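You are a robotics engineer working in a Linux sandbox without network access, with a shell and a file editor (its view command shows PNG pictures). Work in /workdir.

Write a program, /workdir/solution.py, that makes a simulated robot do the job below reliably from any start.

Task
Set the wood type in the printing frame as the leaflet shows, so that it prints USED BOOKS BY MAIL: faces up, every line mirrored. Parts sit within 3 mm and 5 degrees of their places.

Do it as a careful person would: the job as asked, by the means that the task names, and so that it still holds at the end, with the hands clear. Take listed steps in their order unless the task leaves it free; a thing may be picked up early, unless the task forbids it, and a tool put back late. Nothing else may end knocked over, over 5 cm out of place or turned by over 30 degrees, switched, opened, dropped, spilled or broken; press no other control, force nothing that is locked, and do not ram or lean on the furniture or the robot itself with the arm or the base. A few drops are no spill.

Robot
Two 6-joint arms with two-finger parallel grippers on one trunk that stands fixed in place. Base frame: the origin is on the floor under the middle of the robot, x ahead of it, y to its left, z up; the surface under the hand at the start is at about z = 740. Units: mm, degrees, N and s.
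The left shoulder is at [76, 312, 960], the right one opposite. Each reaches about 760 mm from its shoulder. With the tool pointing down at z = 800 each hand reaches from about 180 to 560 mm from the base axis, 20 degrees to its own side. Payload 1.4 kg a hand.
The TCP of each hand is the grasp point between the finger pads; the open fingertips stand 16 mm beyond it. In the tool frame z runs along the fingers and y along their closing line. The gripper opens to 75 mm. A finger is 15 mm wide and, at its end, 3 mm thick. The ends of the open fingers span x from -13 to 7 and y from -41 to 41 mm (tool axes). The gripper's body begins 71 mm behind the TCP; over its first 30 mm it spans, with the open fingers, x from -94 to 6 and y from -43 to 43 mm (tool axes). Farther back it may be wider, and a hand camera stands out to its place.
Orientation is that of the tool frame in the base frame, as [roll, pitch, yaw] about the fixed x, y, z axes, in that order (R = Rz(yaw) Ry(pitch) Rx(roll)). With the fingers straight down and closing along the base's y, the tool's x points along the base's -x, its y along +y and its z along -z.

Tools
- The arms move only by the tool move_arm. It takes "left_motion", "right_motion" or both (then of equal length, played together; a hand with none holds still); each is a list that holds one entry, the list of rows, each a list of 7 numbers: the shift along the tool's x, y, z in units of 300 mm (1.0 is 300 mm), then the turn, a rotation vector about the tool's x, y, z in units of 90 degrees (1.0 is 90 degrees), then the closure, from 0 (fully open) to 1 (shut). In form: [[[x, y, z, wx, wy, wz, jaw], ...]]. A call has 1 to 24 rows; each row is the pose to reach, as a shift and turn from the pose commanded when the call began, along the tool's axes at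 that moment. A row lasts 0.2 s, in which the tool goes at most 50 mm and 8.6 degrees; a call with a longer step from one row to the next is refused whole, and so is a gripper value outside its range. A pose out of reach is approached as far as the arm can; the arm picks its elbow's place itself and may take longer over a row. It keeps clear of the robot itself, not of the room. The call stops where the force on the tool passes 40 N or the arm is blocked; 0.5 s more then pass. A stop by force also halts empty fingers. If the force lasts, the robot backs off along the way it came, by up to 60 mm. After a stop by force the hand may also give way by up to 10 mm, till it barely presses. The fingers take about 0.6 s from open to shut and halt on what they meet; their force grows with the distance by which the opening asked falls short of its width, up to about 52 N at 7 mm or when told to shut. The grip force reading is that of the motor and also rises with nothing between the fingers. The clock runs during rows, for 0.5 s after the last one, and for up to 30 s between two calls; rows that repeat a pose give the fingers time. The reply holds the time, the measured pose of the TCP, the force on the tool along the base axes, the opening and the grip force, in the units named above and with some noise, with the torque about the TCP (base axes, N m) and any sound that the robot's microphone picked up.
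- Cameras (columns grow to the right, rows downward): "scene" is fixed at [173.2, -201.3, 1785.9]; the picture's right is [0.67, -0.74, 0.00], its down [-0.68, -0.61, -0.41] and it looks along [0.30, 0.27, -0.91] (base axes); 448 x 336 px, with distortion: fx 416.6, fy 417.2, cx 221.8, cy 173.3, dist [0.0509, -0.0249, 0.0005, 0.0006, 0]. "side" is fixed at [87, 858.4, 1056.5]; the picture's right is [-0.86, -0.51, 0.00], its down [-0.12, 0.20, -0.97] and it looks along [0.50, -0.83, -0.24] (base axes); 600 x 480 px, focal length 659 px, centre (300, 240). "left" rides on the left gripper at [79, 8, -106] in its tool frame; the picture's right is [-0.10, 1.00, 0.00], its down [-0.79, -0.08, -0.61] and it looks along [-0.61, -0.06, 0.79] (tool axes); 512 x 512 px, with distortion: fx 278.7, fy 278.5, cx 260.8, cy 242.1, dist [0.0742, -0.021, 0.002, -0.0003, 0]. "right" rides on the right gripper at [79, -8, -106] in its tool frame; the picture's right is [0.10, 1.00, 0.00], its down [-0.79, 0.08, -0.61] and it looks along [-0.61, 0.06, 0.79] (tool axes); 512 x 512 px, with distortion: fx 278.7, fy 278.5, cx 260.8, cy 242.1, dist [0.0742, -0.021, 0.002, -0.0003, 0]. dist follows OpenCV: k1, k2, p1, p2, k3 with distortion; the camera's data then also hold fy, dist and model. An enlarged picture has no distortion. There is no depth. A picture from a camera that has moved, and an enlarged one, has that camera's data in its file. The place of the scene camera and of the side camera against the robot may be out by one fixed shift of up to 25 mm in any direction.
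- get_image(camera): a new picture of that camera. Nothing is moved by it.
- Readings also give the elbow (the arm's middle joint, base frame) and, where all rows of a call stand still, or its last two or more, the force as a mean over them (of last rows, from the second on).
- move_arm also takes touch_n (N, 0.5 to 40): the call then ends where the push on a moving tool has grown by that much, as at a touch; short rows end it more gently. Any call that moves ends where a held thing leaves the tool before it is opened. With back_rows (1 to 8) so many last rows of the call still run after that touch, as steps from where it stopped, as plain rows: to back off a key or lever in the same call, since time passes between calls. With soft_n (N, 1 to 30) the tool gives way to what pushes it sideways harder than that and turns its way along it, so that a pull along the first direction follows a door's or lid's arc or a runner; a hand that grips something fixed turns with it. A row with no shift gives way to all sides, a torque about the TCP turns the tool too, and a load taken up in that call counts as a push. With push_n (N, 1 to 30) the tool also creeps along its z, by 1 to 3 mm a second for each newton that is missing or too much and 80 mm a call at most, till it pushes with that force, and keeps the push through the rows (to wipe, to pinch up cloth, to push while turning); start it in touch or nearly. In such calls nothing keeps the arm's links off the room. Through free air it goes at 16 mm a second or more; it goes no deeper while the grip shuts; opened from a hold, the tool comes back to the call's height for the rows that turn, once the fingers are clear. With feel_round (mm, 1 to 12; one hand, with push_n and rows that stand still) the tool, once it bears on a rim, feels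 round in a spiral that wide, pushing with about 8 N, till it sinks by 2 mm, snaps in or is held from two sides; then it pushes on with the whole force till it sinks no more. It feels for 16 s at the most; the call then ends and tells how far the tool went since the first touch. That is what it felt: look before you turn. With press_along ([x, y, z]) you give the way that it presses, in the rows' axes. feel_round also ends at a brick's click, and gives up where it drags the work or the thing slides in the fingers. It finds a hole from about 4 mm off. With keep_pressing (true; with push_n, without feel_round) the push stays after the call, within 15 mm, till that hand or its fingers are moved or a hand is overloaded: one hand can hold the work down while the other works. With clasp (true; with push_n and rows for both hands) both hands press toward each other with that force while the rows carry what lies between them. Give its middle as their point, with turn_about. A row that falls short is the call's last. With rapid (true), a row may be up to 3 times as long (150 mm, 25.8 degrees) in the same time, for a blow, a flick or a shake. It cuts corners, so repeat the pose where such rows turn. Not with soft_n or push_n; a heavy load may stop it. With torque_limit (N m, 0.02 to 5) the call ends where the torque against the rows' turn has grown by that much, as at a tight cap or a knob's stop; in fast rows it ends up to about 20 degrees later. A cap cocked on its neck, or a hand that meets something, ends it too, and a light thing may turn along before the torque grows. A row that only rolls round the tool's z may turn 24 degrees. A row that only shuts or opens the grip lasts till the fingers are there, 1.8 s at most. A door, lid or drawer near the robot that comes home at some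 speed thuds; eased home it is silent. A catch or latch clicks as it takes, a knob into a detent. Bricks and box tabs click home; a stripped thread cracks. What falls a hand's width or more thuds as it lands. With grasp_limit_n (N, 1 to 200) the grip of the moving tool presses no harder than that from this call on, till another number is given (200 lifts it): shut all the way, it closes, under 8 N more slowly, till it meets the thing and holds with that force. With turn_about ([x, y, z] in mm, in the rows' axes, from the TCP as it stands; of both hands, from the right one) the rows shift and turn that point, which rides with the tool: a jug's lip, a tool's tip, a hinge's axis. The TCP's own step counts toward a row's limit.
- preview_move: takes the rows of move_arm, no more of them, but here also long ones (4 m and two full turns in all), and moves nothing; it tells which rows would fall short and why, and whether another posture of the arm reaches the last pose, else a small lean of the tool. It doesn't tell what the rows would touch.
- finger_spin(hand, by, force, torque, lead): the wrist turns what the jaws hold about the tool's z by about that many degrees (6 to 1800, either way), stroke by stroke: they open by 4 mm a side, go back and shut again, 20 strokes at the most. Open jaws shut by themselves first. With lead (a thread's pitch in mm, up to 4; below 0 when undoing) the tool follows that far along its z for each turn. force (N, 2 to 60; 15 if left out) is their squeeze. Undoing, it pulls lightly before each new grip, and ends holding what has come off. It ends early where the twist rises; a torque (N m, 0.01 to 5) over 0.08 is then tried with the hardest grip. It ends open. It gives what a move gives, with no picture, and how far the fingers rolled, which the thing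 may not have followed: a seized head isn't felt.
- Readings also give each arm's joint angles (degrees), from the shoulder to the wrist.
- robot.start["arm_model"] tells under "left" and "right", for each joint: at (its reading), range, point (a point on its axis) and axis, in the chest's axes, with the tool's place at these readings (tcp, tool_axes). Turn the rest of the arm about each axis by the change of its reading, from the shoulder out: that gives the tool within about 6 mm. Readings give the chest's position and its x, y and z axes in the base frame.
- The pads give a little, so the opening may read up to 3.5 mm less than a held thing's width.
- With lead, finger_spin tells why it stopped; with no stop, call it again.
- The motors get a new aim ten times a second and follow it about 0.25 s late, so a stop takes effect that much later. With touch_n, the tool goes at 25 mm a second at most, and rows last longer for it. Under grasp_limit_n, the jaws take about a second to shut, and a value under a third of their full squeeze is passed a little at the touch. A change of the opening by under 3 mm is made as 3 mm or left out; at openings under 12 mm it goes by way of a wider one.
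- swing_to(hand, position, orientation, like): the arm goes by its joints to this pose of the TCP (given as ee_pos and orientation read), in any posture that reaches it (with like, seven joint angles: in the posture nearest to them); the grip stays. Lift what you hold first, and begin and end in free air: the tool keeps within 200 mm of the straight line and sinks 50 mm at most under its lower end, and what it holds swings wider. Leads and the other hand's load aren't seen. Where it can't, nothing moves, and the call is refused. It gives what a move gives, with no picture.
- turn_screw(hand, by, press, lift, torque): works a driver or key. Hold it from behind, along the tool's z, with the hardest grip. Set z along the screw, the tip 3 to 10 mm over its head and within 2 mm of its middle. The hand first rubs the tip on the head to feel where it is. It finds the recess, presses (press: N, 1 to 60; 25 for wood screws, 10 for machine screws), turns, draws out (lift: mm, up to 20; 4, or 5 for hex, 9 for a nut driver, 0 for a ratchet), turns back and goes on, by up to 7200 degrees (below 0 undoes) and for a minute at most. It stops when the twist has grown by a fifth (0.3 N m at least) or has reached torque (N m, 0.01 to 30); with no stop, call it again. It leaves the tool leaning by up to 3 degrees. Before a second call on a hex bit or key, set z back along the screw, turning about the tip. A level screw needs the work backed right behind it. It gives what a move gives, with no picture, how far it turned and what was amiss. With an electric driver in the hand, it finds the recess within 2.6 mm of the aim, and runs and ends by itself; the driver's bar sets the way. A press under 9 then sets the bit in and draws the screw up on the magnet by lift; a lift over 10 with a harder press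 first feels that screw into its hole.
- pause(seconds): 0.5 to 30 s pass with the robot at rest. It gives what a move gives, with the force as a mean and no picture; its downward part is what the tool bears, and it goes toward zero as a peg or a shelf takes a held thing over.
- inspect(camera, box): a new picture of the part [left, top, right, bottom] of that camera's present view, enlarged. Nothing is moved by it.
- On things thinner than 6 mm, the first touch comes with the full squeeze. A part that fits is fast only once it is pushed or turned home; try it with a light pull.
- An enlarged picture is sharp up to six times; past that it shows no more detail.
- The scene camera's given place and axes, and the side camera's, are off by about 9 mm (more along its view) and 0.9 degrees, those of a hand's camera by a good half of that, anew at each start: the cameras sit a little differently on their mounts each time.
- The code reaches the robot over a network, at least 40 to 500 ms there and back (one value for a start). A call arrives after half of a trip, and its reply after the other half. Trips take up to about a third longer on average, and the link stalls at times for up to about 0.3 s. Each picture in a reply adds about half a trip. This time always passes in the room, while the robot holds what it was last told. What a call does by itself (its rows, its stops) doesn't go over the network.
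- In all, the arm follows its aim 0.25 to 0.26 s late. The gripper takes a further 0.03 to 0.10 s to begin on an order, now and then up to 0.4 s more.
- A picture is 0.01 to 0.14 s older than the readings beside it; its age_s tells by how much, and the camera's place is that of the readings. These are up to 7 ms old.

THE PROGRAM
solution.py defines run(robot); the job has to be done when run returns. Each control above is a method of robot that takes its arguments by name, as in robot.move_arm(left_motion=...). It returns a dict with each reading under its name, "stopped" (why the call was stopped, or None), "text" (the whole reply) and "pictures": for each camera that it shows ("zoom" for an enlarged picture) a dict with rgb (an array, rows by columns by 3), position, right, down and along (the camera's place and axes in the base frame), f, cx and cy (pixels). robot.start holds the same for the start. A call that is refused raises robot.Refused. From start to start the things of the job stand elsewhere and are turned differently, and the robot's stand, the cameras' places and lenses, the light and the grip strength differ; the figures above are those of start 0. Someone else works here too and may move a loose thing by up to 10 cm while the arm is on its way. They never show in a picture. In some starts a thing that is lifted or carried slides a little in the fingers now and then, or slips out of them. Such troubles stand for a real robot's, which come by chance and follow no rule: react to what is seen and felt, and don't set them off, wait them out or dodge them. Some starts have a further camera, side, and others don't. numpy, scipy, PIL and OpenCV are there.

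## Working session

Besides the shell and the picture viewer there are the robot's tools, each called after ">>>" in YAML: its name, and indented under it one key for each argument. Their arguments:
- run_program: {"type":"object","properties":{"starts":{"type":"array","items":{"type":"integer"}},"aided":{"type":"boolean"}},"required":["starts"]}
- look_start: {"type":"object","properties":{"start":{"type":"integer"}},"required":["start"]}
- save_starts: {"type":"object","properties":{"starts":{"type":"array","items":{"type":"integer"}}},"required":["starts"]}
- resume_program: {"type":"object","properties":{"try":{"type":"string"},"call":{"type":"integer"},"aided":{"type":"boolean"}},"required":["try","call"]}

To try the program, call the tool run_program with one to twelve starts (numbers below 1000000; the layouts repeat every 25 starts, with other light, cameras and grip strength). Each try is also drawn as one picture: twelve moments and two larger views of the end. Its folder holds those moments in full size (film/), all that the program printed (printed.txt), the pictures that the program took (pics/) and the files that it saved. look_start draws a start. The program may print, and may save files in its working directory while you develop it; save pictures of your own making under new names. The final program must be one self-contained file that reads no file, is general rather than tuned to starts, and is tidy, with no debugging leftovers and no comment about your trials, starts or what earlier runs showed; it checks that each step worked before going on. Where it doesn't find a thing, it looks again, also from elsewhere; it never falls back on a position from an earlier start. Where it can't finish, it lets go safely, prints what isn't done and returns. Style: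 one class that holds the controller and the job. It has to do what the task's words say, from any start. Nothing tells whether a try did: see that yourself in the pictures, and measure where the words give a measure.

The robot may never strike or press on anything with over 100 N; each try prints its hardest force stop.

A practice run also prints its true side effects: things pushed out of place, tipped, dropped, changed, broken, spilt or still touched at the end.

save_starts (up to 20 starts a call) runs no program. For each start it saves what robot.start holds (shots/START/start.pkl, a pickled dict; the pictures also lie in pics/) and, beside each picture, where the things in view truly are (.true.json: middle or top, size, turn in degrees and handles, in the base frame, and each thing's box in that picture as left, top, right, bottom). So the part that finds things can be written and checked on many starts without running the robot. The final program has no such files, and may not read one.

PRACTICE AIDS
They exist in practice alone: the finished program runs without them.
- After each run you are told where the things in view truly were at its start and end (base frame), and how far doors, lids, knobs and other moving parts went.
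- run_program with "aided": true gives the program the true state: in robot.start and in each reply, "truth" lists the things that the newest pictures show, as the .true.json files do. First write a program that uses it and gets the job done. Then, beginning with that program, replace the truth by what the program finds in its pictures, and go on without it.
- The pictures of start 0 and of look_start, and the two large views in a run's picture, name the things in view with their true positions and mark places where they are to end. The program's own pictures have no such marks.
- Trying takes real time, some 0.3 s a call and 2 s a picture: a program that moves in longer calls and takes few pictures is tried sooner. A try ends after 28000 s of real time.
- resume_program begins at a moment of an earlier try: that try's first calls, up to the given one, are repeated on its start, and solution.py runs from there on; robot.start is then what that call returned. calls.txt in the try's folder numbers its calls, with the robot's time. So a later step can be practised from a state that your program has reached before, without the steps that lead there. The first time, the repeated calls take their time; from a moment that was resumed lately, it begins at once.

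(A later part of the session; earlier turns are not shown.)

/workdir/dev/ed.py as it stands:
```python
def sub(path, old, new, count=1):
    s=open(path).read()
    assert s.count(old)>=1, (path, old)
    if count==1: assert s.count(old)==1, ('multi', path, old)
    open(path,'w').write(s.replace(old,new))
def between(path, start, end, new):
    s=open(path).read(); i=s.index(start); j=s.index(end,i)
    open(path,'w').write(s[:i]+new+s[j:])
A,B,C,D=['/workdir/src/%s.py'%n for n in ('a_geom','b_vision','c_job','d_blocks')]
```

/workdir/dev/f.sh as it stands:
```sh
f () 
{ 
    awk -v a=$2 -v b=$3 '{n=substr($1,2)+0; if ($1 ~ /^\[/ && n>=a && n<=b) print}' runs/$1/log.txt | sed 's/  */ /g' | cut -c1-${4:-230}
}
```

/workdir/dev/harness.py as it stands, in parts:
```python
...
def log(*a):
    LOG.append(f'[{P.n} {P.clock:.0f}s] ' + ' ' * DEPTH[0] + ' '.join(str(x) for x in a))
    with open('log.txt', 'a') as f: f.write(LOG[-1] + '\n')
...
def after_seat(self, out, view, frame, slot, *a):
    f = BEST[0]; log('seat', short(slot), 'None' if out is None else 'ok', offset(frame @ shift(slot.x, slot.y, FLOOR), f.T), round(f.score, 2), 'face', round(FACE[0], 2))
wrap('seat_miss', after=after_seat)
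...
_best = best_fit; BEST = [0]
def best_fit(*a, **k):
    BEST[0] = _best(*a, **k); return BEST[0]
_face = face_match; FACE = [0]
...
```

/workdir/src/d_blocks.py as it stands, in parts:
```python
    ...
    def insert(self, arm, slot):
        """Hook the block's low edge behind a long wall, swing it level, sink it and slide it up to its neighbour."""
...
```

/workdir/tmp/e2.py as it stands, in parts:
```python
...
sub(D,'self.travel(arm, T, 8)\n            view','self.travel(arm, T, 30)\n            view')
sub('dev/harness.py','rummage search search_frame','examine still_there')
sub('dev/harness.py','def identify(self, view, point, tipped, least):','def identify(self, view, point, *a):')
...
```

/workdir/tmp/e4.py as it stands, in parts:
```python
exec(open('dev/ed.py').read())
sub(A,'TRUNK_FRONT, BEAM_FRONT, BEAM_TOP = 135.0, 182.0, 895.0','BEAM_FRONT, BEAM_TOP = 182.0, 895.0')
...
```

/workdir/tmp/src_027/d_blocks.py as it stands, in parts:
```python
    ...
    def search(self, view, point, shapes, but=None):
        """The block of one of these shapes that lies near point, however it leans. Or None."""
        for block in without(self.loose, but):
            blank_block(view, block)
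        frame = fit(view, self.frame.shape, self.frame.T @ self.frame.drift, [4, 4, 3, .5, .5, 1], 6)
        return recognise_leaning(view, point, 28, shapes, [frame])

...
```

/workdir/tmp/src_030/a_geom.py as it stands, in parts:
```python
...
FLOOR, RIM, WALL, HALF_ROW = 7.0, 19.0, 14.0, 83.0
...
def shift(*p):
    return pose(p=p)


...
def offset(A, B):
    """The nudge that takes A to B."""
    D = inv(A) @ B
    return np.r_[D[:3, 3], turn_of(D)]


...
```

View /workdir/tmp/show.png

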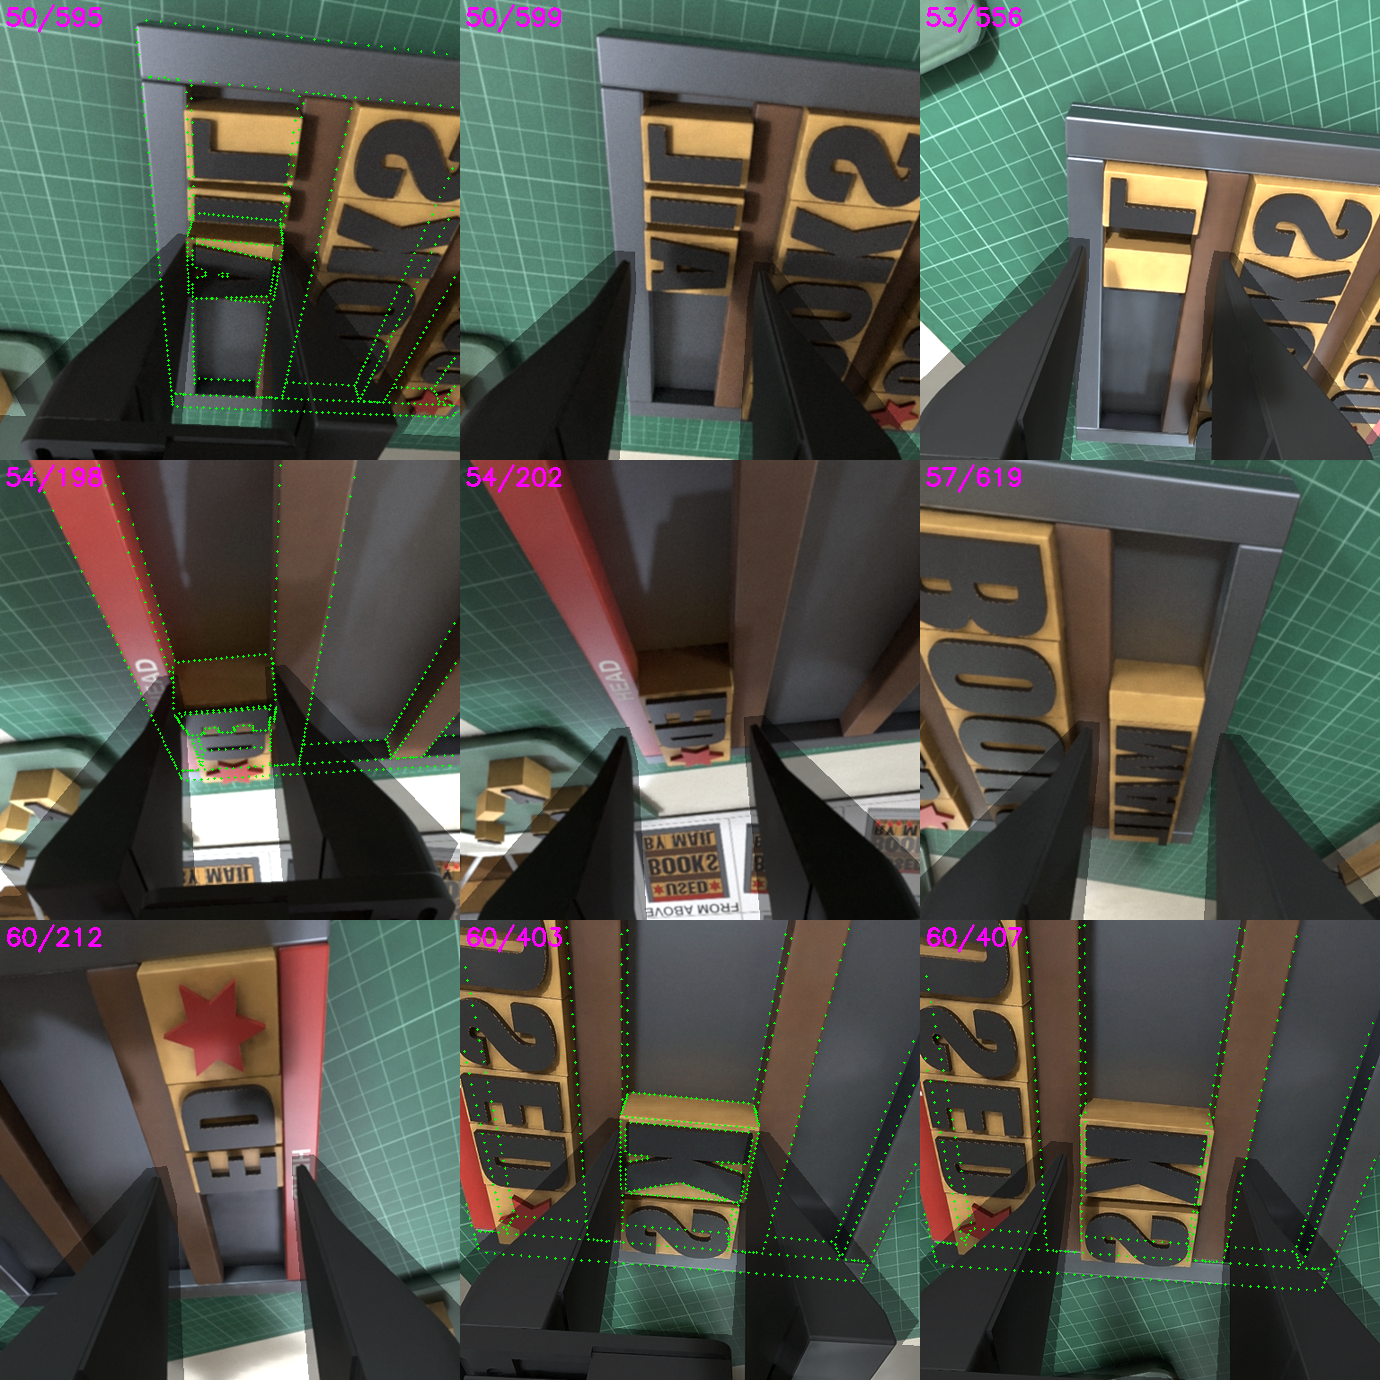

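```bash
cd /workdir && cat > dev/gaps.py <<'EOF'
import re,glob,sys
import numpy as np
for run in sorted(glob.glob('/workdir/runs/'+sys.argv[1])):
    L=open(run+'/log.txt').read().split('\n'); out=[]
    for i,l in enumerate(L):
        if re.search(r'release \w+ 4.50',l):
            s=next(x for x in L[i:] if ' seat slot' in x or '!!' in x)
            m=re.search(r'slot\((.*?),.*\) (\w+) \[\s*(\S+)',s)
            r=next((x for x in L[i:i+8] if ' row [' in x),None)
            if m: out.append((m[1].replace('large ','')[0] if m[1] not in('star','blank') else {'star':'*','blank':'_'}[m[1]])+(f'{float(m[3]):.0f}' if m[2]=='ok' else '?'))
    print(run[-2:],' '.join(out))
EOF
python3 dev/gaps.py '030_*'; grep " row \[" runs/030_start60/log.txt | awk 'NR>28 && NR<62' | sed 's/  */ /g' | cut -c1-60 | paste - - ; python3 - <<'EOF'
import re,glob
for run in sorted(glob.glob('/workdir/runs/030_*')):
    L=open(run+'/log.txt').read().split('\n'); o=[]
    for i,l in enumerate(L):
        if ' draw_frame [' in l:
            j=i+1
            while j<len(L) and not re.search(r'grip \w+ \(0,\)|draw_frame \[|CK ',L[j]): j+=1
            if j<len(L) and '(0,)' in L[j]:
                k=j+1; zs=[]; F=[]; ld=[]
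                def z(l):
                    m=re.search(r'<\[(.*?)\].*?> miss \[(.*?)\].*lead \[(.*?)\] F \[(.*?)\]',l)
                    return [float(a)+float(b) for a,b in zip(m[1].split(),m[2].split())],[float(a) for a in m[4].split(',')],[float(a) for a in m[3].split()]
                z0=z(L[j-1])[0]
                while ' drive ' in L[k] and '!!' not in L[k] or 'SHORT' in L[k]:
                    if 'drive' in L[k]: p,f,e=z(L[k]); zs.append(round(p[2]-z0[2])); F.append(sum(a*a for a in f)**.5); ld.append(sum(a*a for a in e[:3])**.5)
                    k+=1
                o.append(f"w{L[j].split()[-2][:2]} t{re.search(r' t(\d+)',L[j-1])[1]} F{max(F):.0f} lead{max(ld):.0f} zmax{max(zs)} zend{zs[-1]} n{len(zs)}")
    print(run[-2:],' | '.join(o))
EOF
```

```text
50 *2 D3 E3 S2 U5 *2 S2 K5 O2 O1 B2 L6 I3 A? A0 M0 _-0 Y-2 B1
51 *0 D2 E0 S3 U1 *2 S1 K2 O1 O2 B1 L4 I3 A2 M2 _2 Y1 B2
52 *1 D2 E0 S2 U1 *1 S2 K2 O2 O2 B1 L3 I5 A2 M1 _2 Y1 B1
53 *2 D4 E2 S2 U2 *3 S2 K2 O2 O2 B2 L3 I? I4 A1 M3 _3 Y2 B2
54 *0 D0 E? S4 U2 *3 S2 K2 O2 O2 B1 L3 I2 A3 M2 _4 Y2 B3
55 *1 D4 E3 S3 U4 *4 S1 K2 O3 O1 B2 L2 I5 A2 M2 _2 Y1 B0
56 *1 D3 E2 S5 U2 *2 S2 K1 O4 O2 B2 L2 I5 A2 M1 _1 Y1 B2
57 *0 D1 E4 S1 U1 *1 S1 K2 O2 O2 B2 L1 I4 A3 M8 _? Y1 B2
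58 *0 D0 E1 S1 U1 *1 S2 K3 O2 O1 B1 L4 I4 A1 M2 _2 Y1 B1
59 *2 D3 E6 S3 U3 *2 S2 K1 O1 O6 B2 L4 I8 A2 M2 _5 Y4 B2
60 *0 D0 E? S2 U1 *2 S3 O1 O1 B2 L1 I4 A1 M2 _1 Y1 B2
61 *0 D3 E6 S3 U4 *4 S1 K1 O2 O1 B2 L1 I3 A1 M2 _1 Y1 B3
[328 582s] row [ 0.4 -0.9 1.1 -0.6 -0.2 -0.2] 0.81 7	[332 586s] row [ 0.8 -0.8 1.1 -0.6 -0.6 0.1] 0.78 7
[362 643s] row [-0. -2.5 1. -0.8 -0.5 -0.1] 0.73 7	[367 648s] row [-1.8 -2.1 0.6 -0.9 -0.6 0.1] 0.69 7
[369 653s] row [-0.4 -1.4 0.1 -0.5 -0.5 -0.2] 0.71 7	[373 658s] row [-0.2 -0.9 0.3 -0.4 -0.3 -0. ] 0.68 7
[394 696s] row [-2.7 1. 2.3 -0.7 -0.1 0.3] 0.83 7	[396 698s] row [-3.2 1.8 2.8 -0.7 -0.2 0.2] 0.84 7
[401 705s] row [-3.7 2. 3.1 -1. -0.1 0.1] 0.85 1	[403 709s] row [-6. 2.3 2.4 -1. -0. 0. ] 0.85 7
[416 733s] row [ 0.1 -0.7 1.1 -0.8 -0.1 -0.3] 0.79 7	[442 768s] row [-0.1 -0.5 1. -0.6 0. -0.1] 0.74 7
[445 773s] row [-0.8 -0.3 0.9 -0.6 -0. 0. ] 0.71 7	[447 778s] row [-0.6 -0.9 0.8 -0.8 -0.1 -0.1] 0.68 7
[451 784s] row [-0.8 -0.7 1.6 -0.6 0. -0.3] 0.54 7	[492 858s] row [-0.7 -0.7 1.2 -0.8 -0. 0.2] 0.88 1
[497 863s] row [-0.6 0.5 1.2 -1. 0. -0. ] 0.83 7	[499 868s] row [-0.9 0. 0.4 -0.9 0.4 0. ] 0.77 7
[503 874s] row [-1.3 -0. 1.5 -1. 0.2 0.1] 0.69 7	[515 900s] row [ 0.8 0. 1.7 -0.6 -0.6 -0.4] 0.85 7
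[518 905s] row [-0.6 0.7 1.7 -0.6 -0.7 -0.2] 0.87 1	[522 908s] row [ 1.3 -0.3 1.6 -0.6 -0.6 -0.4] 0.86 2
[524 910s] row [ 1. -0.1 1.5 -0.6 -0.6 -0.4] 0.85 7	[526 916s] row [-1.2 -0.2 0.9 -0.6 -0.5 -0.4] 0.82 7
[530 921s] row [-0.2 0.5 1.7 -0.5 -0.6 -0.5] 0.79 7	[614 1052s] row [ 0.4 -1.2 -1.1 -0.4 0. -0.2] 0.73 7
[619 1058s] row [-1.3 -0.5 -0.3 -0.3 -0.1 -0. ] 0.76 7	[621 1061s] row [-1.3 -0.5 -0.6 -0.4 -0.1 0. ] 0.75 7
[623 1066s] row [-0.9 -1.5 -0.7 -0.6 -0.1 -0.1] 0.7 7	[627 1072s] row [-1.1 -1.3 -0.7 -0.4 -0.1 -0. ] 0.73 7
[660 1130s] row [-3.7 1.9 2.8 -0.4 -0.1 -0.1] 0.82 7	[665 1136s] row [-3. 2.7 3. -0.6 -0.1 -0.3] 0.82 7
[667 1142s] row [-4.1 1.5 2.4 -0.9 -0.1 0. ] 0.8 7	
50 w14 t0 F14 lead52 zmax1 zend0 n16 | w46 t28 F27 lead82 zmax3 zend-1 n18
51 w14 t0 F14 lead48 zmax3 zend2 n15 | w46 t14 F23 lead91 zmax4 zend-1 n18
52 w13 t0 F15 lead52 zmax2 zend1 n13 | w46 t0 F22 lead83 zmax3 zend-1 n15
53 w13 t0 F16 lead55 zmax4 zend1 n14 | w47 t0 F26 lead175 zmax5 zend-1 n22 | w46 t0 F23 lead88 zmax2 zend0 n10
54 w14 t0 F14 lead47 zmax4 zend2 n16 | w46 t28 F28 lead89 zmax3 zend-1 n19
55 w14 t0 F16 lead51 zmax2 zend0 n15 | w46 t28 F26 lead85 zmax3 zend-1 n17
56 w13 t0 F15 lead54 zmax2 zend0 n14 | w34 t0 F20 lead82 zmax4 zend0 n16
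57 w13 t0 F17 lead51 zmax3 zend2 n15 | w34 t0 F23 lead95 zmax4 zend0 n17
58 w13 t0 F15 lead54 zmax3 zend1 n13 | w35 t0 F24 lead101 zmax7 zend0 n17
59 w13 t14 F17 lead55 zmax3 zend2 n19 | w46 t28 F28 lead86 zmax5 zend0 n20
60 w13 t0 F14 lead40 zmax5 zend4 n15 | w46 t28 F27 lead97 zmax4 zend0 n18
61 w13 t0 F16 lead56 zmax2 zend1 n17 | w47 t14 F21 lead67 zmax3 zend-1 n17
```

```bash
cd /workdir && . dev/f.sh; f 030_start50 530 800 150 | grep -E " seat slot\((L|I|A|M|blank|Y|B),| row \[|held|press|look_into|leaning|!!" | grep -v "None \[ *[01]\.[0-9] -\?0\.[0-9]* -\?0\.[0-9]* .* 0\.[01][0-9]* face" | cut -c1-120 | head -70
```

```text
[558 1090s] row [-2.5 2.5 -1.1 0.3 0.3 0.3] 0.82 7
[558 1090s] held [13.5 -0.1 40.2 8.4 1.5 -0.1]
[562 1097s] row [-2.8 3.2 -0.8 0.4 0.3 0.3] 0.78 7
[562 1097s] held [11.4 1.5 17.5 8.6 -0. 0. ]
[564 1103s] row [-2.3 2.3 -1.2 0.3 0.3 0.2] 0.82 7
[564 1103s] held [11.1 -0.5 3.6 0.5 0.8 -0.2]
[568 1110s] row [-2. 2.4 -0.6 0.3 0.3 0.2] 0.75 7
[568 1110s] seat slot(I,-54,-59) ok [ 3.1 0. 2.7 0.1 -0. -0. ] 0.6 face 0.8
[585 1142s] row [-2.4 2.7 -0.6 0.3 0.2 0.3] 0.77 7
[585 1142s] held [11.7 0.1 39.7 8.9 5.6 -0. ]
[587 1148s] row [-2.5 2.7 -0.7 0.2 0.2 0.2] 0.75 7
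[587 1148s] held [12.4 2.7 40.3 9.2 -4.2 0.3]
[590 1153s] row [-1.6 1.3 -0.7 0.2 0.2 0. ] 0.77 7
[590 1153s] held [11.8 3.7 39.8 9. -0.3 0.3]
[593 1159s] row [-2. 2.2 -0.7 0.2 0.2 0.2] 0.76 7
[593 1159s] held [13.3 1.4 17.7 9.1 0.3 0.1]
[595 1166s] row [-2.5 2.4 -1.2 0. 0.2 0.3] 0.69 7
[595 1166s] held [13.7 -0.1 4.4 0.9 0.4 -0.4]
[599 1175s] row [-1.5 1.5 -0.7 0.2 0.2 0.1] 0.69 7
[599 1175s] seat slot(A,-34,-59) None [ 0.3 -0. 2.2 0.3 0.1 -0.2] 0.46 face 0.8
[599 1175s] !! insert RuntimeError('the A block is not seen to sit in its slot')
[599 1175s] !! advance RuntimeError('the A block is not seen to sit in its slot')
[604 1185s] look_into slot(A,-34,-59)
[606 1195s] row [-2.8 1.4 -0.2 0. -0.2 0.2] 0.8 7
[606 1195s] seat slot(A,-34,-59) None [ 0.4 -0.1 3.3 0.4 -0.1 -0.7] 0.3 face 0.8
[610 1210s] row [-0.2 -2.8 1.1 0. 0.4 -0.3] 0.74 7
[610 1210s] seat slot(A,-34,-59) None [ 0.6 0.2 2.3 -0.9 -0.2 -0.3] 0.3 face 0.8
[631 1251s] leaning [625, 627, 629, 631] [339.3 -29.2 766.1] [A] -> {shape=A T=<[347.6 -40.1 745.7] y3.0 t0.5> score=0.9
[633 1270s] !! advance RuntimeError('the A block cannot be gripped')
[635 1270s] look_into slot(A,-34,-59)
[637 1280s] row [-3.3 1.3 -0.3 0.1 -0.2 0.2] 0.79 7
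[637 1280s] seat slot(A,-34,-59) None [ 0.8 -0.1 3.3 0.3 -0.2 -0.5] 0.27 face 0.8
[641 1296s] row [-0.5 -2.6 0.9 0.1 0.5 -0.4] 0.74 7
[641 1296s] seat slot(A,-34,-59) None [ 0.7 0.2 2.5 -1. -0.1 -0.4] 0.32 face 0.8
[662 1336s] leaning [656, 658, 660, 662] [339.3 -29.2 766.1] [A] -> {shape=A T=<[347.5 -39.8 746.1] y3.0 t0.4> score=0.9
[678 1378s] row [ 0.6 -1.3 0.6 -0.2 0.1 0.1] 0.74 7
[678 1378s] held [12.3 -2.7 38. -8.9 1.1 -0.2]
[683 1386s] row [ 0. -2.2 0.9 -0.4 0. -0.1] 0.75 7
[683 1386s] held [14.1 -1.6 16.9 -8.6 0.4 -0.1]
[685 1393s] row [-0.6 -1.8 0.5 -0.2 0.1 -0.2] 0.72 7
[685 1393s] held [13. 0.4 4.6 -1.2 0.1 -0. ]
[689 1400s] row [-0.3 -2.3 1. -0.3 0.2 -0.2] 0.64 7
[689 1400s] seat slot(A,-34,-59) ok [ 0.1 0.2 1.9 -0.9 -0.5 -0.1] 0.89 face 0.75
[692 1409s] seat slot(L,-72,-59) ok [ 0.9 0.2 2.6 -0.5 -0. -0.2] 0.86 face 0.84
[692 1409s] seat slot(I,-54,-59) ok [ 1.2 -0. 0. 0. 0. 0.2] 0.91 face 0.79
[692 1409s] seat slot(A,-34,-59) ok [ 1.4 0.1 0. -0.1 -0.1 -0.3] 0.95 face 0.84
[692 1409s] seat slot(M,-2,-59) None [-1.1 -0. 2.8 0.1 -0.4 -0. ] 0.21 face 0.84
[692 1409s] seat slot(blank,22,-59) None [ 0.9 -0. 3. 0. -0. 0. ] 0.0 face 0.84
[692 1409s] seat slot(Y,43,-59) None [ 1.4 -0. 3.1 0. 0.1 0. ] 0.0 face 0.84
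[692 1409s] seat slot(B,68,-59) None [ 0.8 -0. 3. 0. -0. -0. ] 0.0 face 0.84
[729 1478s] row [-1. -2.3 0.1 -0.3 -0.1 -0.2] 0.83 7
[729 1478s] held [ 5.8 -2.1 38.2 -8.9 1.7 0.2]
[734 1485s] row [ 0.4 -0.9 0.2 -0.4 0.1 0. ] 0.81 7
[734 1485s] held [ 4.4 -4.6 19.3 -9.1 -0.1 -0.7]
[737 1490s] row [ 0.7 -1. 0.5 -0.4 0.1 0. ] 0.81 7
[737 1490s] held [ 4.8 -2.7 18.9 -8.7 -0.2 0.1]
[739 1497s] row [-0.1 -1.3 0.4 -0.2 -0.1 -0.2] 0.81 7
[739 1497s] held [ 7.4 0.1 4.4 -1.2 0.1 0.4]
[743 1504s] row [-0.6 -2.1 0.8 -0.1 -0.1 -0.3] 0.82 7
[743 1504s] seat slot(M,-2,-59) ok [ 0. -0.1 2.4 -0.4 1.3 -0.1] 0.84 face 0.88
[759 1537s] row [-0.8 0.6 -1.2 0.3 -0.2 -0.3] 0.82 7
[759 1537s] held [ 6.3 2.8 39.4 8.3 1.1 0.9]
[763 1543s] row [-1.3 1.2 -0.5 0.3 -0.1 -0.1] 0.8 7
[763 1543s] held [ 4.9 1.3 17.9 9. -0. 0. ]
[765 1550s] row [-1.6 1.4 -0.8 0.1 -0.1 -0. ] 0.79 7
[765 1550s] held [ 9.3 -0.3 4.6 0.6 -12.7 0.2]
[769 1558s] row [-1.5 0.7 -0.2 0.2 -0.2 -0.4] 0.73 7
[769 1558s] seat slot(blank,22,-59) ok [-0.1 -0.4 3.1 -2.5 -1.2 -0.5] 0.82 face 0.99
[769 1558s] press slot(blank,22,-59)
[774 1573s] row [ 0.1 -2.3 -0.4 -0.6 -0.3 0.3] 0.6 7
```

```bash
cd /workdir && python3 - <<'EOF'
exec(open('dev/ed.py').read())
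sub('dev/harness.py',"offset(frame @ shift(slot.x, slot.y, FLOOR), f.T), round(f.score, 2), 'face'","offset(frame @ shift(slot.x, slot.y, FLOOR), f.T) if out is None else out, [round(float(b.score), 2) for b in BEST[:0:-1][:2]], 'face'")
sub('dev/harness.py',"    BEST[0] = _best(*a, **k); return BEST[0]","    BEST[0] = _best(*a, **k); BEST.insert(1, BEST[0]) if hasattr(a[1], 'letter') and not k and len(a) < 6 else None; return BEST[0]")
sub('dev/harness.py',"'face', round(FACE[0], 2))","'face', round(FACE[0], 2)); del BEST[1:]")
EOF
. dev/f.sh; f 030_start53 520 556 150 | grep -E "CK|held|drive|grip" | cut -c1-170
```

```text
[520 992s] drive right 16 <[ 634.1 -280.4 794.7] ty-1.4 t28.0> miss [ 0.4 -0.1 1.6] [0.4 0. 0.1] lead [-0.7 0.1 -0.9 -0.2 -0.2 -0.2] F [0.1, 1.0, 0.4]
[522 994s] drive right 1 <[ 629.8 -283.1 798.1] ty-1.9 t28.1> miss [-1. 0.1 -2.6] [-0.1 0.5 0.2] lead [ 0.3 0.1 1.9 -0. -0.7 -0.4] F [1.7, 0.6, 0.2] w
[523 995s] drive right 1 <[ 629.8 -283.1 798.1] ty-1.9 t28.1> miss [ 0.2 0.1 -0.5] [-0.1 -0.3 -0.1] lead [ 0.1 -0. 2.2 0. -0.4 -0.2] F [1.0, -0.2, -0.
[525 997s] drive right 2 <[ 630.1 -284.2 767.9] ty-2.0 t28.1> miss [1. 0.1 2.3] [-0.1 -0.4 -0.2] lead [ 0.1 -0. 2.2 0. -0.4 -0.2] F [0.0, 0.9, 0.5] w 
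[526 998s] drive right 1 <[ 630.1 -284.2 767.9] ty-2.0 t28.1> miss [1. 0.1 2.3] [-0.1 -0.4 -0.2] lead [-0.7 -0.1 -0.2 0.1 -0. -0. ] F [-0.3, -0.6, -0.
[527 999s] drive right 1 <[ 630.1 -284.2 767.9] ty-2.0 t28.1> miss [ 0.4 -0.3 0.3] [ 0.2 -0.2 -0.2] lead [-1. 0.2 -0.6 -0.1 0.2 0.2] F [-2.2, 0.2, 0.9
[528 1001s] grip right (0, 20) 12.6 16.1
[529 1003s] drive right 1 <[ 630.4 -284.7 808. ] ty-2.2 t28.2> miss [-1.7 0. -1.4] [ 0. 0.2 -0. ] lead [ 0.6 0.2 0.9 -0.1 0. 0.2] F [-1.2, -0.3, 0.2] 
[531 1009s] drive right 20 <[ 367.3 -181.6 793. ] ty-60.0 t28.0> miss [0.6 1.3 2.5] [-0. 0.2 0.2] lead [ 0.1 -1.1 -1.6 -0.1 -0.2 -0.1] F [0.7, 0.2, 0.
[533 1011s] drive right 1 <[ 365.7 -180.8 769. ] ty-60.5 t29.2> miss [ 0.9 -1. -0.6] [ 0.1 0.4 -0.1] lead [ 0.1 -1.1 -1.6 -0.1 -0.2 -0.1] F [-0.4, 0.5
[534 1012s] drive right 1 <[ 365.7 -180.8 765.5] ty-60.5 t29.2> miss [ 1.1 -0.2 -1. ] [-0. 0. 0.1] lead [ 0.1 -1.1 -1.6 -0.1 -0.2 -0.1] F [1.0, 0.6, -
[535 1013s] drive right 1 <[ 365.7 -180.8 762.5] ty-60.5 t29.2> miss [ 0.1 -1.2 0.3] [-0.1 -0.1 0. ] lead [ 0.1 -1.1 -1.6 -0.1 -0.2 -0.1] F [0.8, 1.1,
[536 1014s] grip right (np.float64(29.0),) 28.6 0.0
[537 1015s] drive right 1 <[ 365.9 -182. 803.5] ty-60.4 t29.4> miss [ 0.2 -0.4 -1.8] [-0.1 0.1 0.1] lead [-0.1 -0.7 0.3 0.1 -0.2 -0.2] F [0.7, 0.2, -0
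[537 1015s] CK advance
[538 1016s] grip right (np.float64(52.0),) 51.5 0.0
[540 1023s] drive right 23 <[ 369.4 -190.2 796.1] ty30.0 t0.0> miss [ 0.5 -0.6 0.7] [-0.1 -0.2 -0.4] lead [-0.6 -0. -0.5 0.1 -0. 0.2] F [-1.3, 0.4, 0.
[542 1025s] drive right 2 <[ 369.5 -191.6 762.9] ty30.0 t0.0> miss [0.3 0.2 0.5] [-0. -0.3 -0.1] lead [-0.6 -0. -0.5 0.1 -0. 0.2] F [-0.3, -0.1, -0.1]
[543 1026s] drive right 1 <[ 369.5 -191.6 762.9] ty30.0 t0.0> miss [0.3 0.2 0.5] [-0. -0.3 -0.1] lead [-0.9 -0.3 -1.1 0.2 0.2 0.3] F [-0.2, 0.5, 0.9] 
[544 1028s] grip right (0, 20) 35.5 15.9
[545 1030s] drive right 1 <[ 369. -191.4 811.1] ty30.1 t0.3> miss [-0.6 0.2 -1.4] [0.2 0.5 0.1] lead [-0.3 -0.4 0.5 0. -0.3 0.2] F [-1.2, -0.5, 1.0] w
[545 1030s] CK insert
[546 1034s] drive right 12 <[407.6 -5.8 811.6] ty63.6 t9.0> miss [-1.1 -0.1 0.8] [ 0.3 -0.1 0. ] lead [ 0.7 -0.4 -0.5 -0.3 -0.2 0.1] F [-1.3, -1.1, -0
[547 1034s] held [ 7.3 -0.9 40.7 -9.3 1.6 -0.5]
[548 1038s] drive right 1 <[407.1 -8.4 789.4] ty64.2 t8.9> miss [ 0. -1. -1.5] [-0.2 -0.2 0.1] lead [ 0.7 0.7 1. -0.1 0. 0. ] F [0.2, 1.8, -0.2] w 35.
[549 1039s] drive right 1 <[407.1 -8.4 789.4] ty64.2 t8.9> miss [-0. 0.3 0.1] [-0.1 -0.3 0.2] lead [ 0.8 0.3 0.9 0.1 0.3 -0.2] F [-1.0, -1.4, -1.1] w 
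[550 1039s] held [ 6.1 -3. 17.9 -9.4 -0.1 0.3]
[551 1044s] drive right 10 <[404.9 -7.1 775.7] ty63.9 t1.9> miss [ 2.5 -0.6 0.9] [-0. 0. -0.3] lead [ 0.8 0.3 0.9 0.1 0.3 -0.2] F [-1.0, -0.4, 0.2] w 
[552 1044s] held [ 6.4 0.4 4.6 -0.2 -0.2 -0.5]
[553 1048s] drive right 2 <[403.1 -17.6 775.9] ty64.1 t1.8> miss [3.9 5.3 0.3] [ 1. -0.2 -0.3] lead [ 0.8 0.3 0.9 0.1 0.3 -0.2] F [-0.9, -0.7, 0.2] w 
[554 1048s] grip right (np.float64(45.0),) 45.5 0.1
[555 1050s] drive right 1 <[404.5 -14.6 803. ] ty63.8 t2.4> miss [ 0.7 1.1 -0.7] [-0.1 0.3 0. ] lead [ 0.2 -0.7 1.7 0.2 0. -0.2] F [-0.3, -1.6, -0.2] 
[556 1050s] CK take_stock
```

```bash
cd /workdir && wc -l src/*.py && cat src/a_geom.py
```

```text
  181 src/a_geom.py
  513 src/b_vision.py
  465 src/c_job.py
  626 src/d_blocks.py
 1785 total
"""Sets wood type in a printing frame so that it prints USED BOOKS BY MAIL.

Lengths are in mm. A pose is a 4 x 4 matrix. The frame's x runs along its rows and its y toward
the HEAD rail; a block's x runs across its letter, its y toward the letter's top, its z to the face.
"""
from collections import Counter
from itertools import islice, product
from types import SimpleNamespace as NS

import cv2
import numpy as np
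from numpy.linalg import inv, norm
from scipy.optimize import least_squares
from scipy.spatial.transform import Rotation

# The forme as the leaflet shows it from above: each row's y, its blocks' depth, letters and widths.
LINES = [(58.6, 36, "*DESU*", (32, 27, 21, 24, 28, 32)),
         (0.0, 48, "SKOOB", (29, 33, 35, 35, 32)),
         (-58.6, 36, "LIAM YB", (22, 13, 29, 34, 15, 26, 25))]
SYMMETRIC = "*OI "
BODY_H, TYPE_H = 20.0, 23.0
FLOOR, RIM, WALL, HALF_ROW = 7.0, 19.0, 14.0, 83.0
PLAY, ROW_PLAY = 0.6, 2.0           # the room that a row leaves across and along it
TABLE = 740.0

# Mirrored outlines, in per cent of the half size of the letter.
GLYPHS = {
    "*": "0,-93 -28,-44 -89,-46 -56,0 -89,46 -28,44 0,93 28,44 89,46 56,0 89,-46 28,-44",
    "A": "-100,-100 -63,100 63,100 100,-100 29,-100 23,-68 -23,-68 -29,-100/-17,-35 17,-35 0,70",
    "B": "-68,-91 -89,-76 -100,-49 -100,-25 -92,-6 -78,5 -55,11 -83,21 -95,34 -95,64 -85,82 -64,94 "
         "-34,100 100,100 100,-100 -21,-100 -46,-97/20,-66 20,-7 -10,-8 -20,-17 -20,-52 -12,-62/"
         "20,24 20,69 -4,69 -15,63 -15,33 -5,25",
    "D": "-78,-87 -95,-66 -100,-39 -100,61 -89,80 -68,93 -36,100 100,100 100,-100 -25,-100 -51,-97/"
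         "18,-65 18,66 -12,63 -20,51 -20,-54 -12,-62",
    "E": "-100,-100 -100,-61 -1,-61 -1,-15 -90,-15 -90,23 -1,23 -1,61 -94,61 -94,100 100,100 100,-100",
    "I": "-100,-100 -100,100 100,100 100,-100",
    "K": "-100,-100 -48,8 -90,100 -13,100 23,22 23,100 100,100 100,-100 23,-100 23,-8 -20,-100",
    "L": "-100,-100 -100,-65 0,-65 0,100 100,100 100,-100",
    "M": "-100,-100 -100,100 -22,100 0,-24 22,100 100,100 100,-100 53,-100 53,38 23,-100 -23,-100 "
         "-53,38 -53,-100",
    "O": "-42,-97 -74,-87 -90,-73 -100,-50 -100,50 -90,75 -74,87 -42,97 0,100 42,97 74,87 90,75 "
         "100,50 100,-50 90,-73 74,-87 42,-97 0,-100/0,-64 14,-60 19,-50 19,50 14,60 0,64 -14,60 "
         "-19,50 -19,-50 -14,-60",
    "S": "-31,-100 -67,-91 -86,-78 -100,-55 -100,-28 -91,-15 -77,-3 11,41 21,53 11,63 -6,64 -16,56 "
         "-16,42 -96,42 -96,56 -84,78 -62,92 -23,100 23,100 62,92 85,80 97,61 97,39 75,15 -9,-27 "
         "-19,-38 -19,-58 -3,-64 14,-61 19,-53 19,-25 99,-25 98,-58 85,-79 62,-92 22,-100",
    "U": "-75,-87 -93,-70 -100,-52 -100,100 -21,100 -21,-50 -14,-61 0,-64 14,-61 21,-50 21,100 "
         "100,100 100,-52 93,-70 75,-87 39,-97 0,-100 -39,-97",
    "Y": "-37,-100 -37,-33 -100,100 -23,100 0,35 23,100 100,100 37,-33 37,-100",
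}

# Materials and their colours as log(red / green), log(blue / green).
GROUND, STEEL, BROWN, RED, WOOD, INK = range(6)
CHROMA = np.array([[-.3, -.15], [-.02, .05], [.26, -.2], [.95, -.12], [.23, -.5], [0, 0]])
PALE = np.array([.02, -.07])


# ---------------------------------------------------------------- geometry

def pose(R=np.eye(3), p=(0, 0, 0)):
    T = np.eye(4)
    T[:3, :3], T[:3, 3] = R, p
    return T


def shift(*p):
    return pose(p=p)


def rotation(vector):
    return cv2.Rodrigues(np.asarray(vector, float))[0]


def about(axis, degrees):
    return rotation(np.radians(degrees) * np.eye(3)["xyz".index(axis)])


def turn_of(T):
    return Rotation.from_matrix(T[:3, :3]).as_rotvec(degrees=True)


def yaw_of(T):
    return np.degrees(np.arctan2(T[1, 0] - T[0, 1], T[0, 0] + T[1, 1]))


def tilt_of(T):
    return np.degrees(np.arccos(np.clip(T[2, 2], -1, 1)))


def apply(T, points):
    return np.asarray(points, float) @ T[:3, :3].T + T[:3, 3]


def nudge(T, d):
    """T shifted (mm) and turned (degrees) in its own axes."""
    return T @ pose(rotation(np.radians(d[3:])), d[:3])


def offset(A, B):
    """The nudge that takes A to B."""
    D = inv(A) @ B
    return np.r_[D[:3, 3], turn_of(D)]


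def downward(yaw, tilt=0):
    """A hand's orientation: fingers down, then leaning away from the camera's side by tilt."""
    return about("z", yaw) @ np.diag([-1., 1., -1.]) @ about("y", -tilt)


def pinch_pose(R, point, height):
    """The hand's pose in orientation R with its pads over point and its fingertips down at height."""
    lowest = min((R @ [corner, 0, 16])[2] for corner in (-7, 6))
    return pose(R, np.r_[point - (R @ [-2, 0, 12])[:2], height - lowest])


def angle_about(axis, a, b):
    return np.arctan2(axis @ np.cross(a, b), a @ b - (a @ axis) * (b @ axis))


# ---------------------------------------------------------------- arm kinematics

JOINTS = [0, 1, 3, 4, 5, 6]
JOINT_MARGIN = np.array([10, 5, 35, 3, 10, 5])      # a nearly straight elbow may snap through
ELBOW_LEAST = np.radians(33)
BEAM_FRONT, BEAM_TOP = 182.0, 895.0
HAND = np.array([*product((10, -94), (-48, 48), (-71, -150)), *product((98,), (-20, 20), (-90, -125)),
                 (0, -61, -90), (0, 61, -90)])


def make_chain(model, chest):
    axes = np.array(model["axis"])[JOINTS] @ chest[:3, :3].T
    axes /= norm(axes, axis=1, keepdims=True)
    points = apply(chest, np.array(model["point"])[JOINTS])
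    tip = chest @ pose(Rotation.from_matrix(np.transpose(model["tool_axes"])).as_matrix(), model["tcp"])
    return NS(at=np.radians(model["at"])[JOINTS], limits=np.radians(model["range"])[JOINTS], axes=axes,
              points=points, tip=tip, wrist=points[4] + axes[4] * (axes[4] @ (points[5] - points[4])))


def forward(chain, q):
    """The tool's pose, and the lever (m) of the hand's weight about each joint."""
    T, axes, points = np.eye(4), [], []
    for axis, point, angle in zip(chain.axes, chain.points, q - chain.at):
        axes.append(T[:3, :3] @ axis)
        points.append(apply(T, point))
        R = rotation(axis * angle)
        T = T @ pose(R, point - R @ point)
    T = T @ chain.tip
    axes, reach = np.array(axes), apply(T, [-40, 0, -110]) - np.array(points)
    return T, (axes[:, 1] * reach[:, 0] - axes[:, 0] * reach[:, 1]) / 1000


def inverse(chain, T):
    """Joint angles for a pose of the tool, elbow up; the arm is stretched out if that is too far."""
    (swivel, pitch, _, _, lean, roll), (base, shoulder, elbow, knuckle, _, _) = chain.axes, chain.points
    M = T @ inv(chain.tip)
    wrist = apply(M, chain.wrist) - base
    d1 = angle_about(swivel, chain.wrist - base, wrist)
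    back = rotation(-swivel * d1)
    R = back @ M[:3, :3]
    now = angle_about(lean, pitch, roll)
    d5 = np.sign(now) * np.arccos(np.clip(pitch @ R @ roll, -1, 1)) - now
    d234 = angle_about(pitch, rotation(lean * d5) @ roll, R @ roll)
    d6 = angle_about(roll, lean, rotation(-lean * d5) @ rotation(-pitch * d234) @ R @ lean)
    span = back @ wrist + base + rotation(pitch * d234) @ (knuckle - chain.wrist) - shoulder
    upper, fore = elbow - shoulder, knuckle - elbow
    now = angle_about(pitch, upper, fore)
    cosine = (span @ span - upper @ upper - fore @ fore) / (2 * norm(upper) * norm(fore))
    d3 = np.sign(now) * np.arccos(np.clip(cosine, -1, 1)) - now
    d2 = angle_about(pitch, upper + rotation(pitch * d3) @ fore, span)
    return (chain.at + [d1, d2, d3, d234 - d2 - d3, d5, d6] + np.pi) % (2 * np.pi) - np.pi


def joint_error(chain, flaws, q):
    """True minus read joint angles: a fixed offset plus the sag under the hand's weight."""
    return np.radians(flaws[:6] + np.r_[0, flaws[6:9], 0, 0] * forward(chain, q)[1])


def true_pose(chain, flaws, q, T):
    """Where something on the hand truly is that the readings put at T; the last flaws shift the whole arm."""
    return shift(*flaws[9:]) @ forward(chain, q + joint_error(chain, flaws, q))[0] @ inv(forward(chain, q)[0]) @ T
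```

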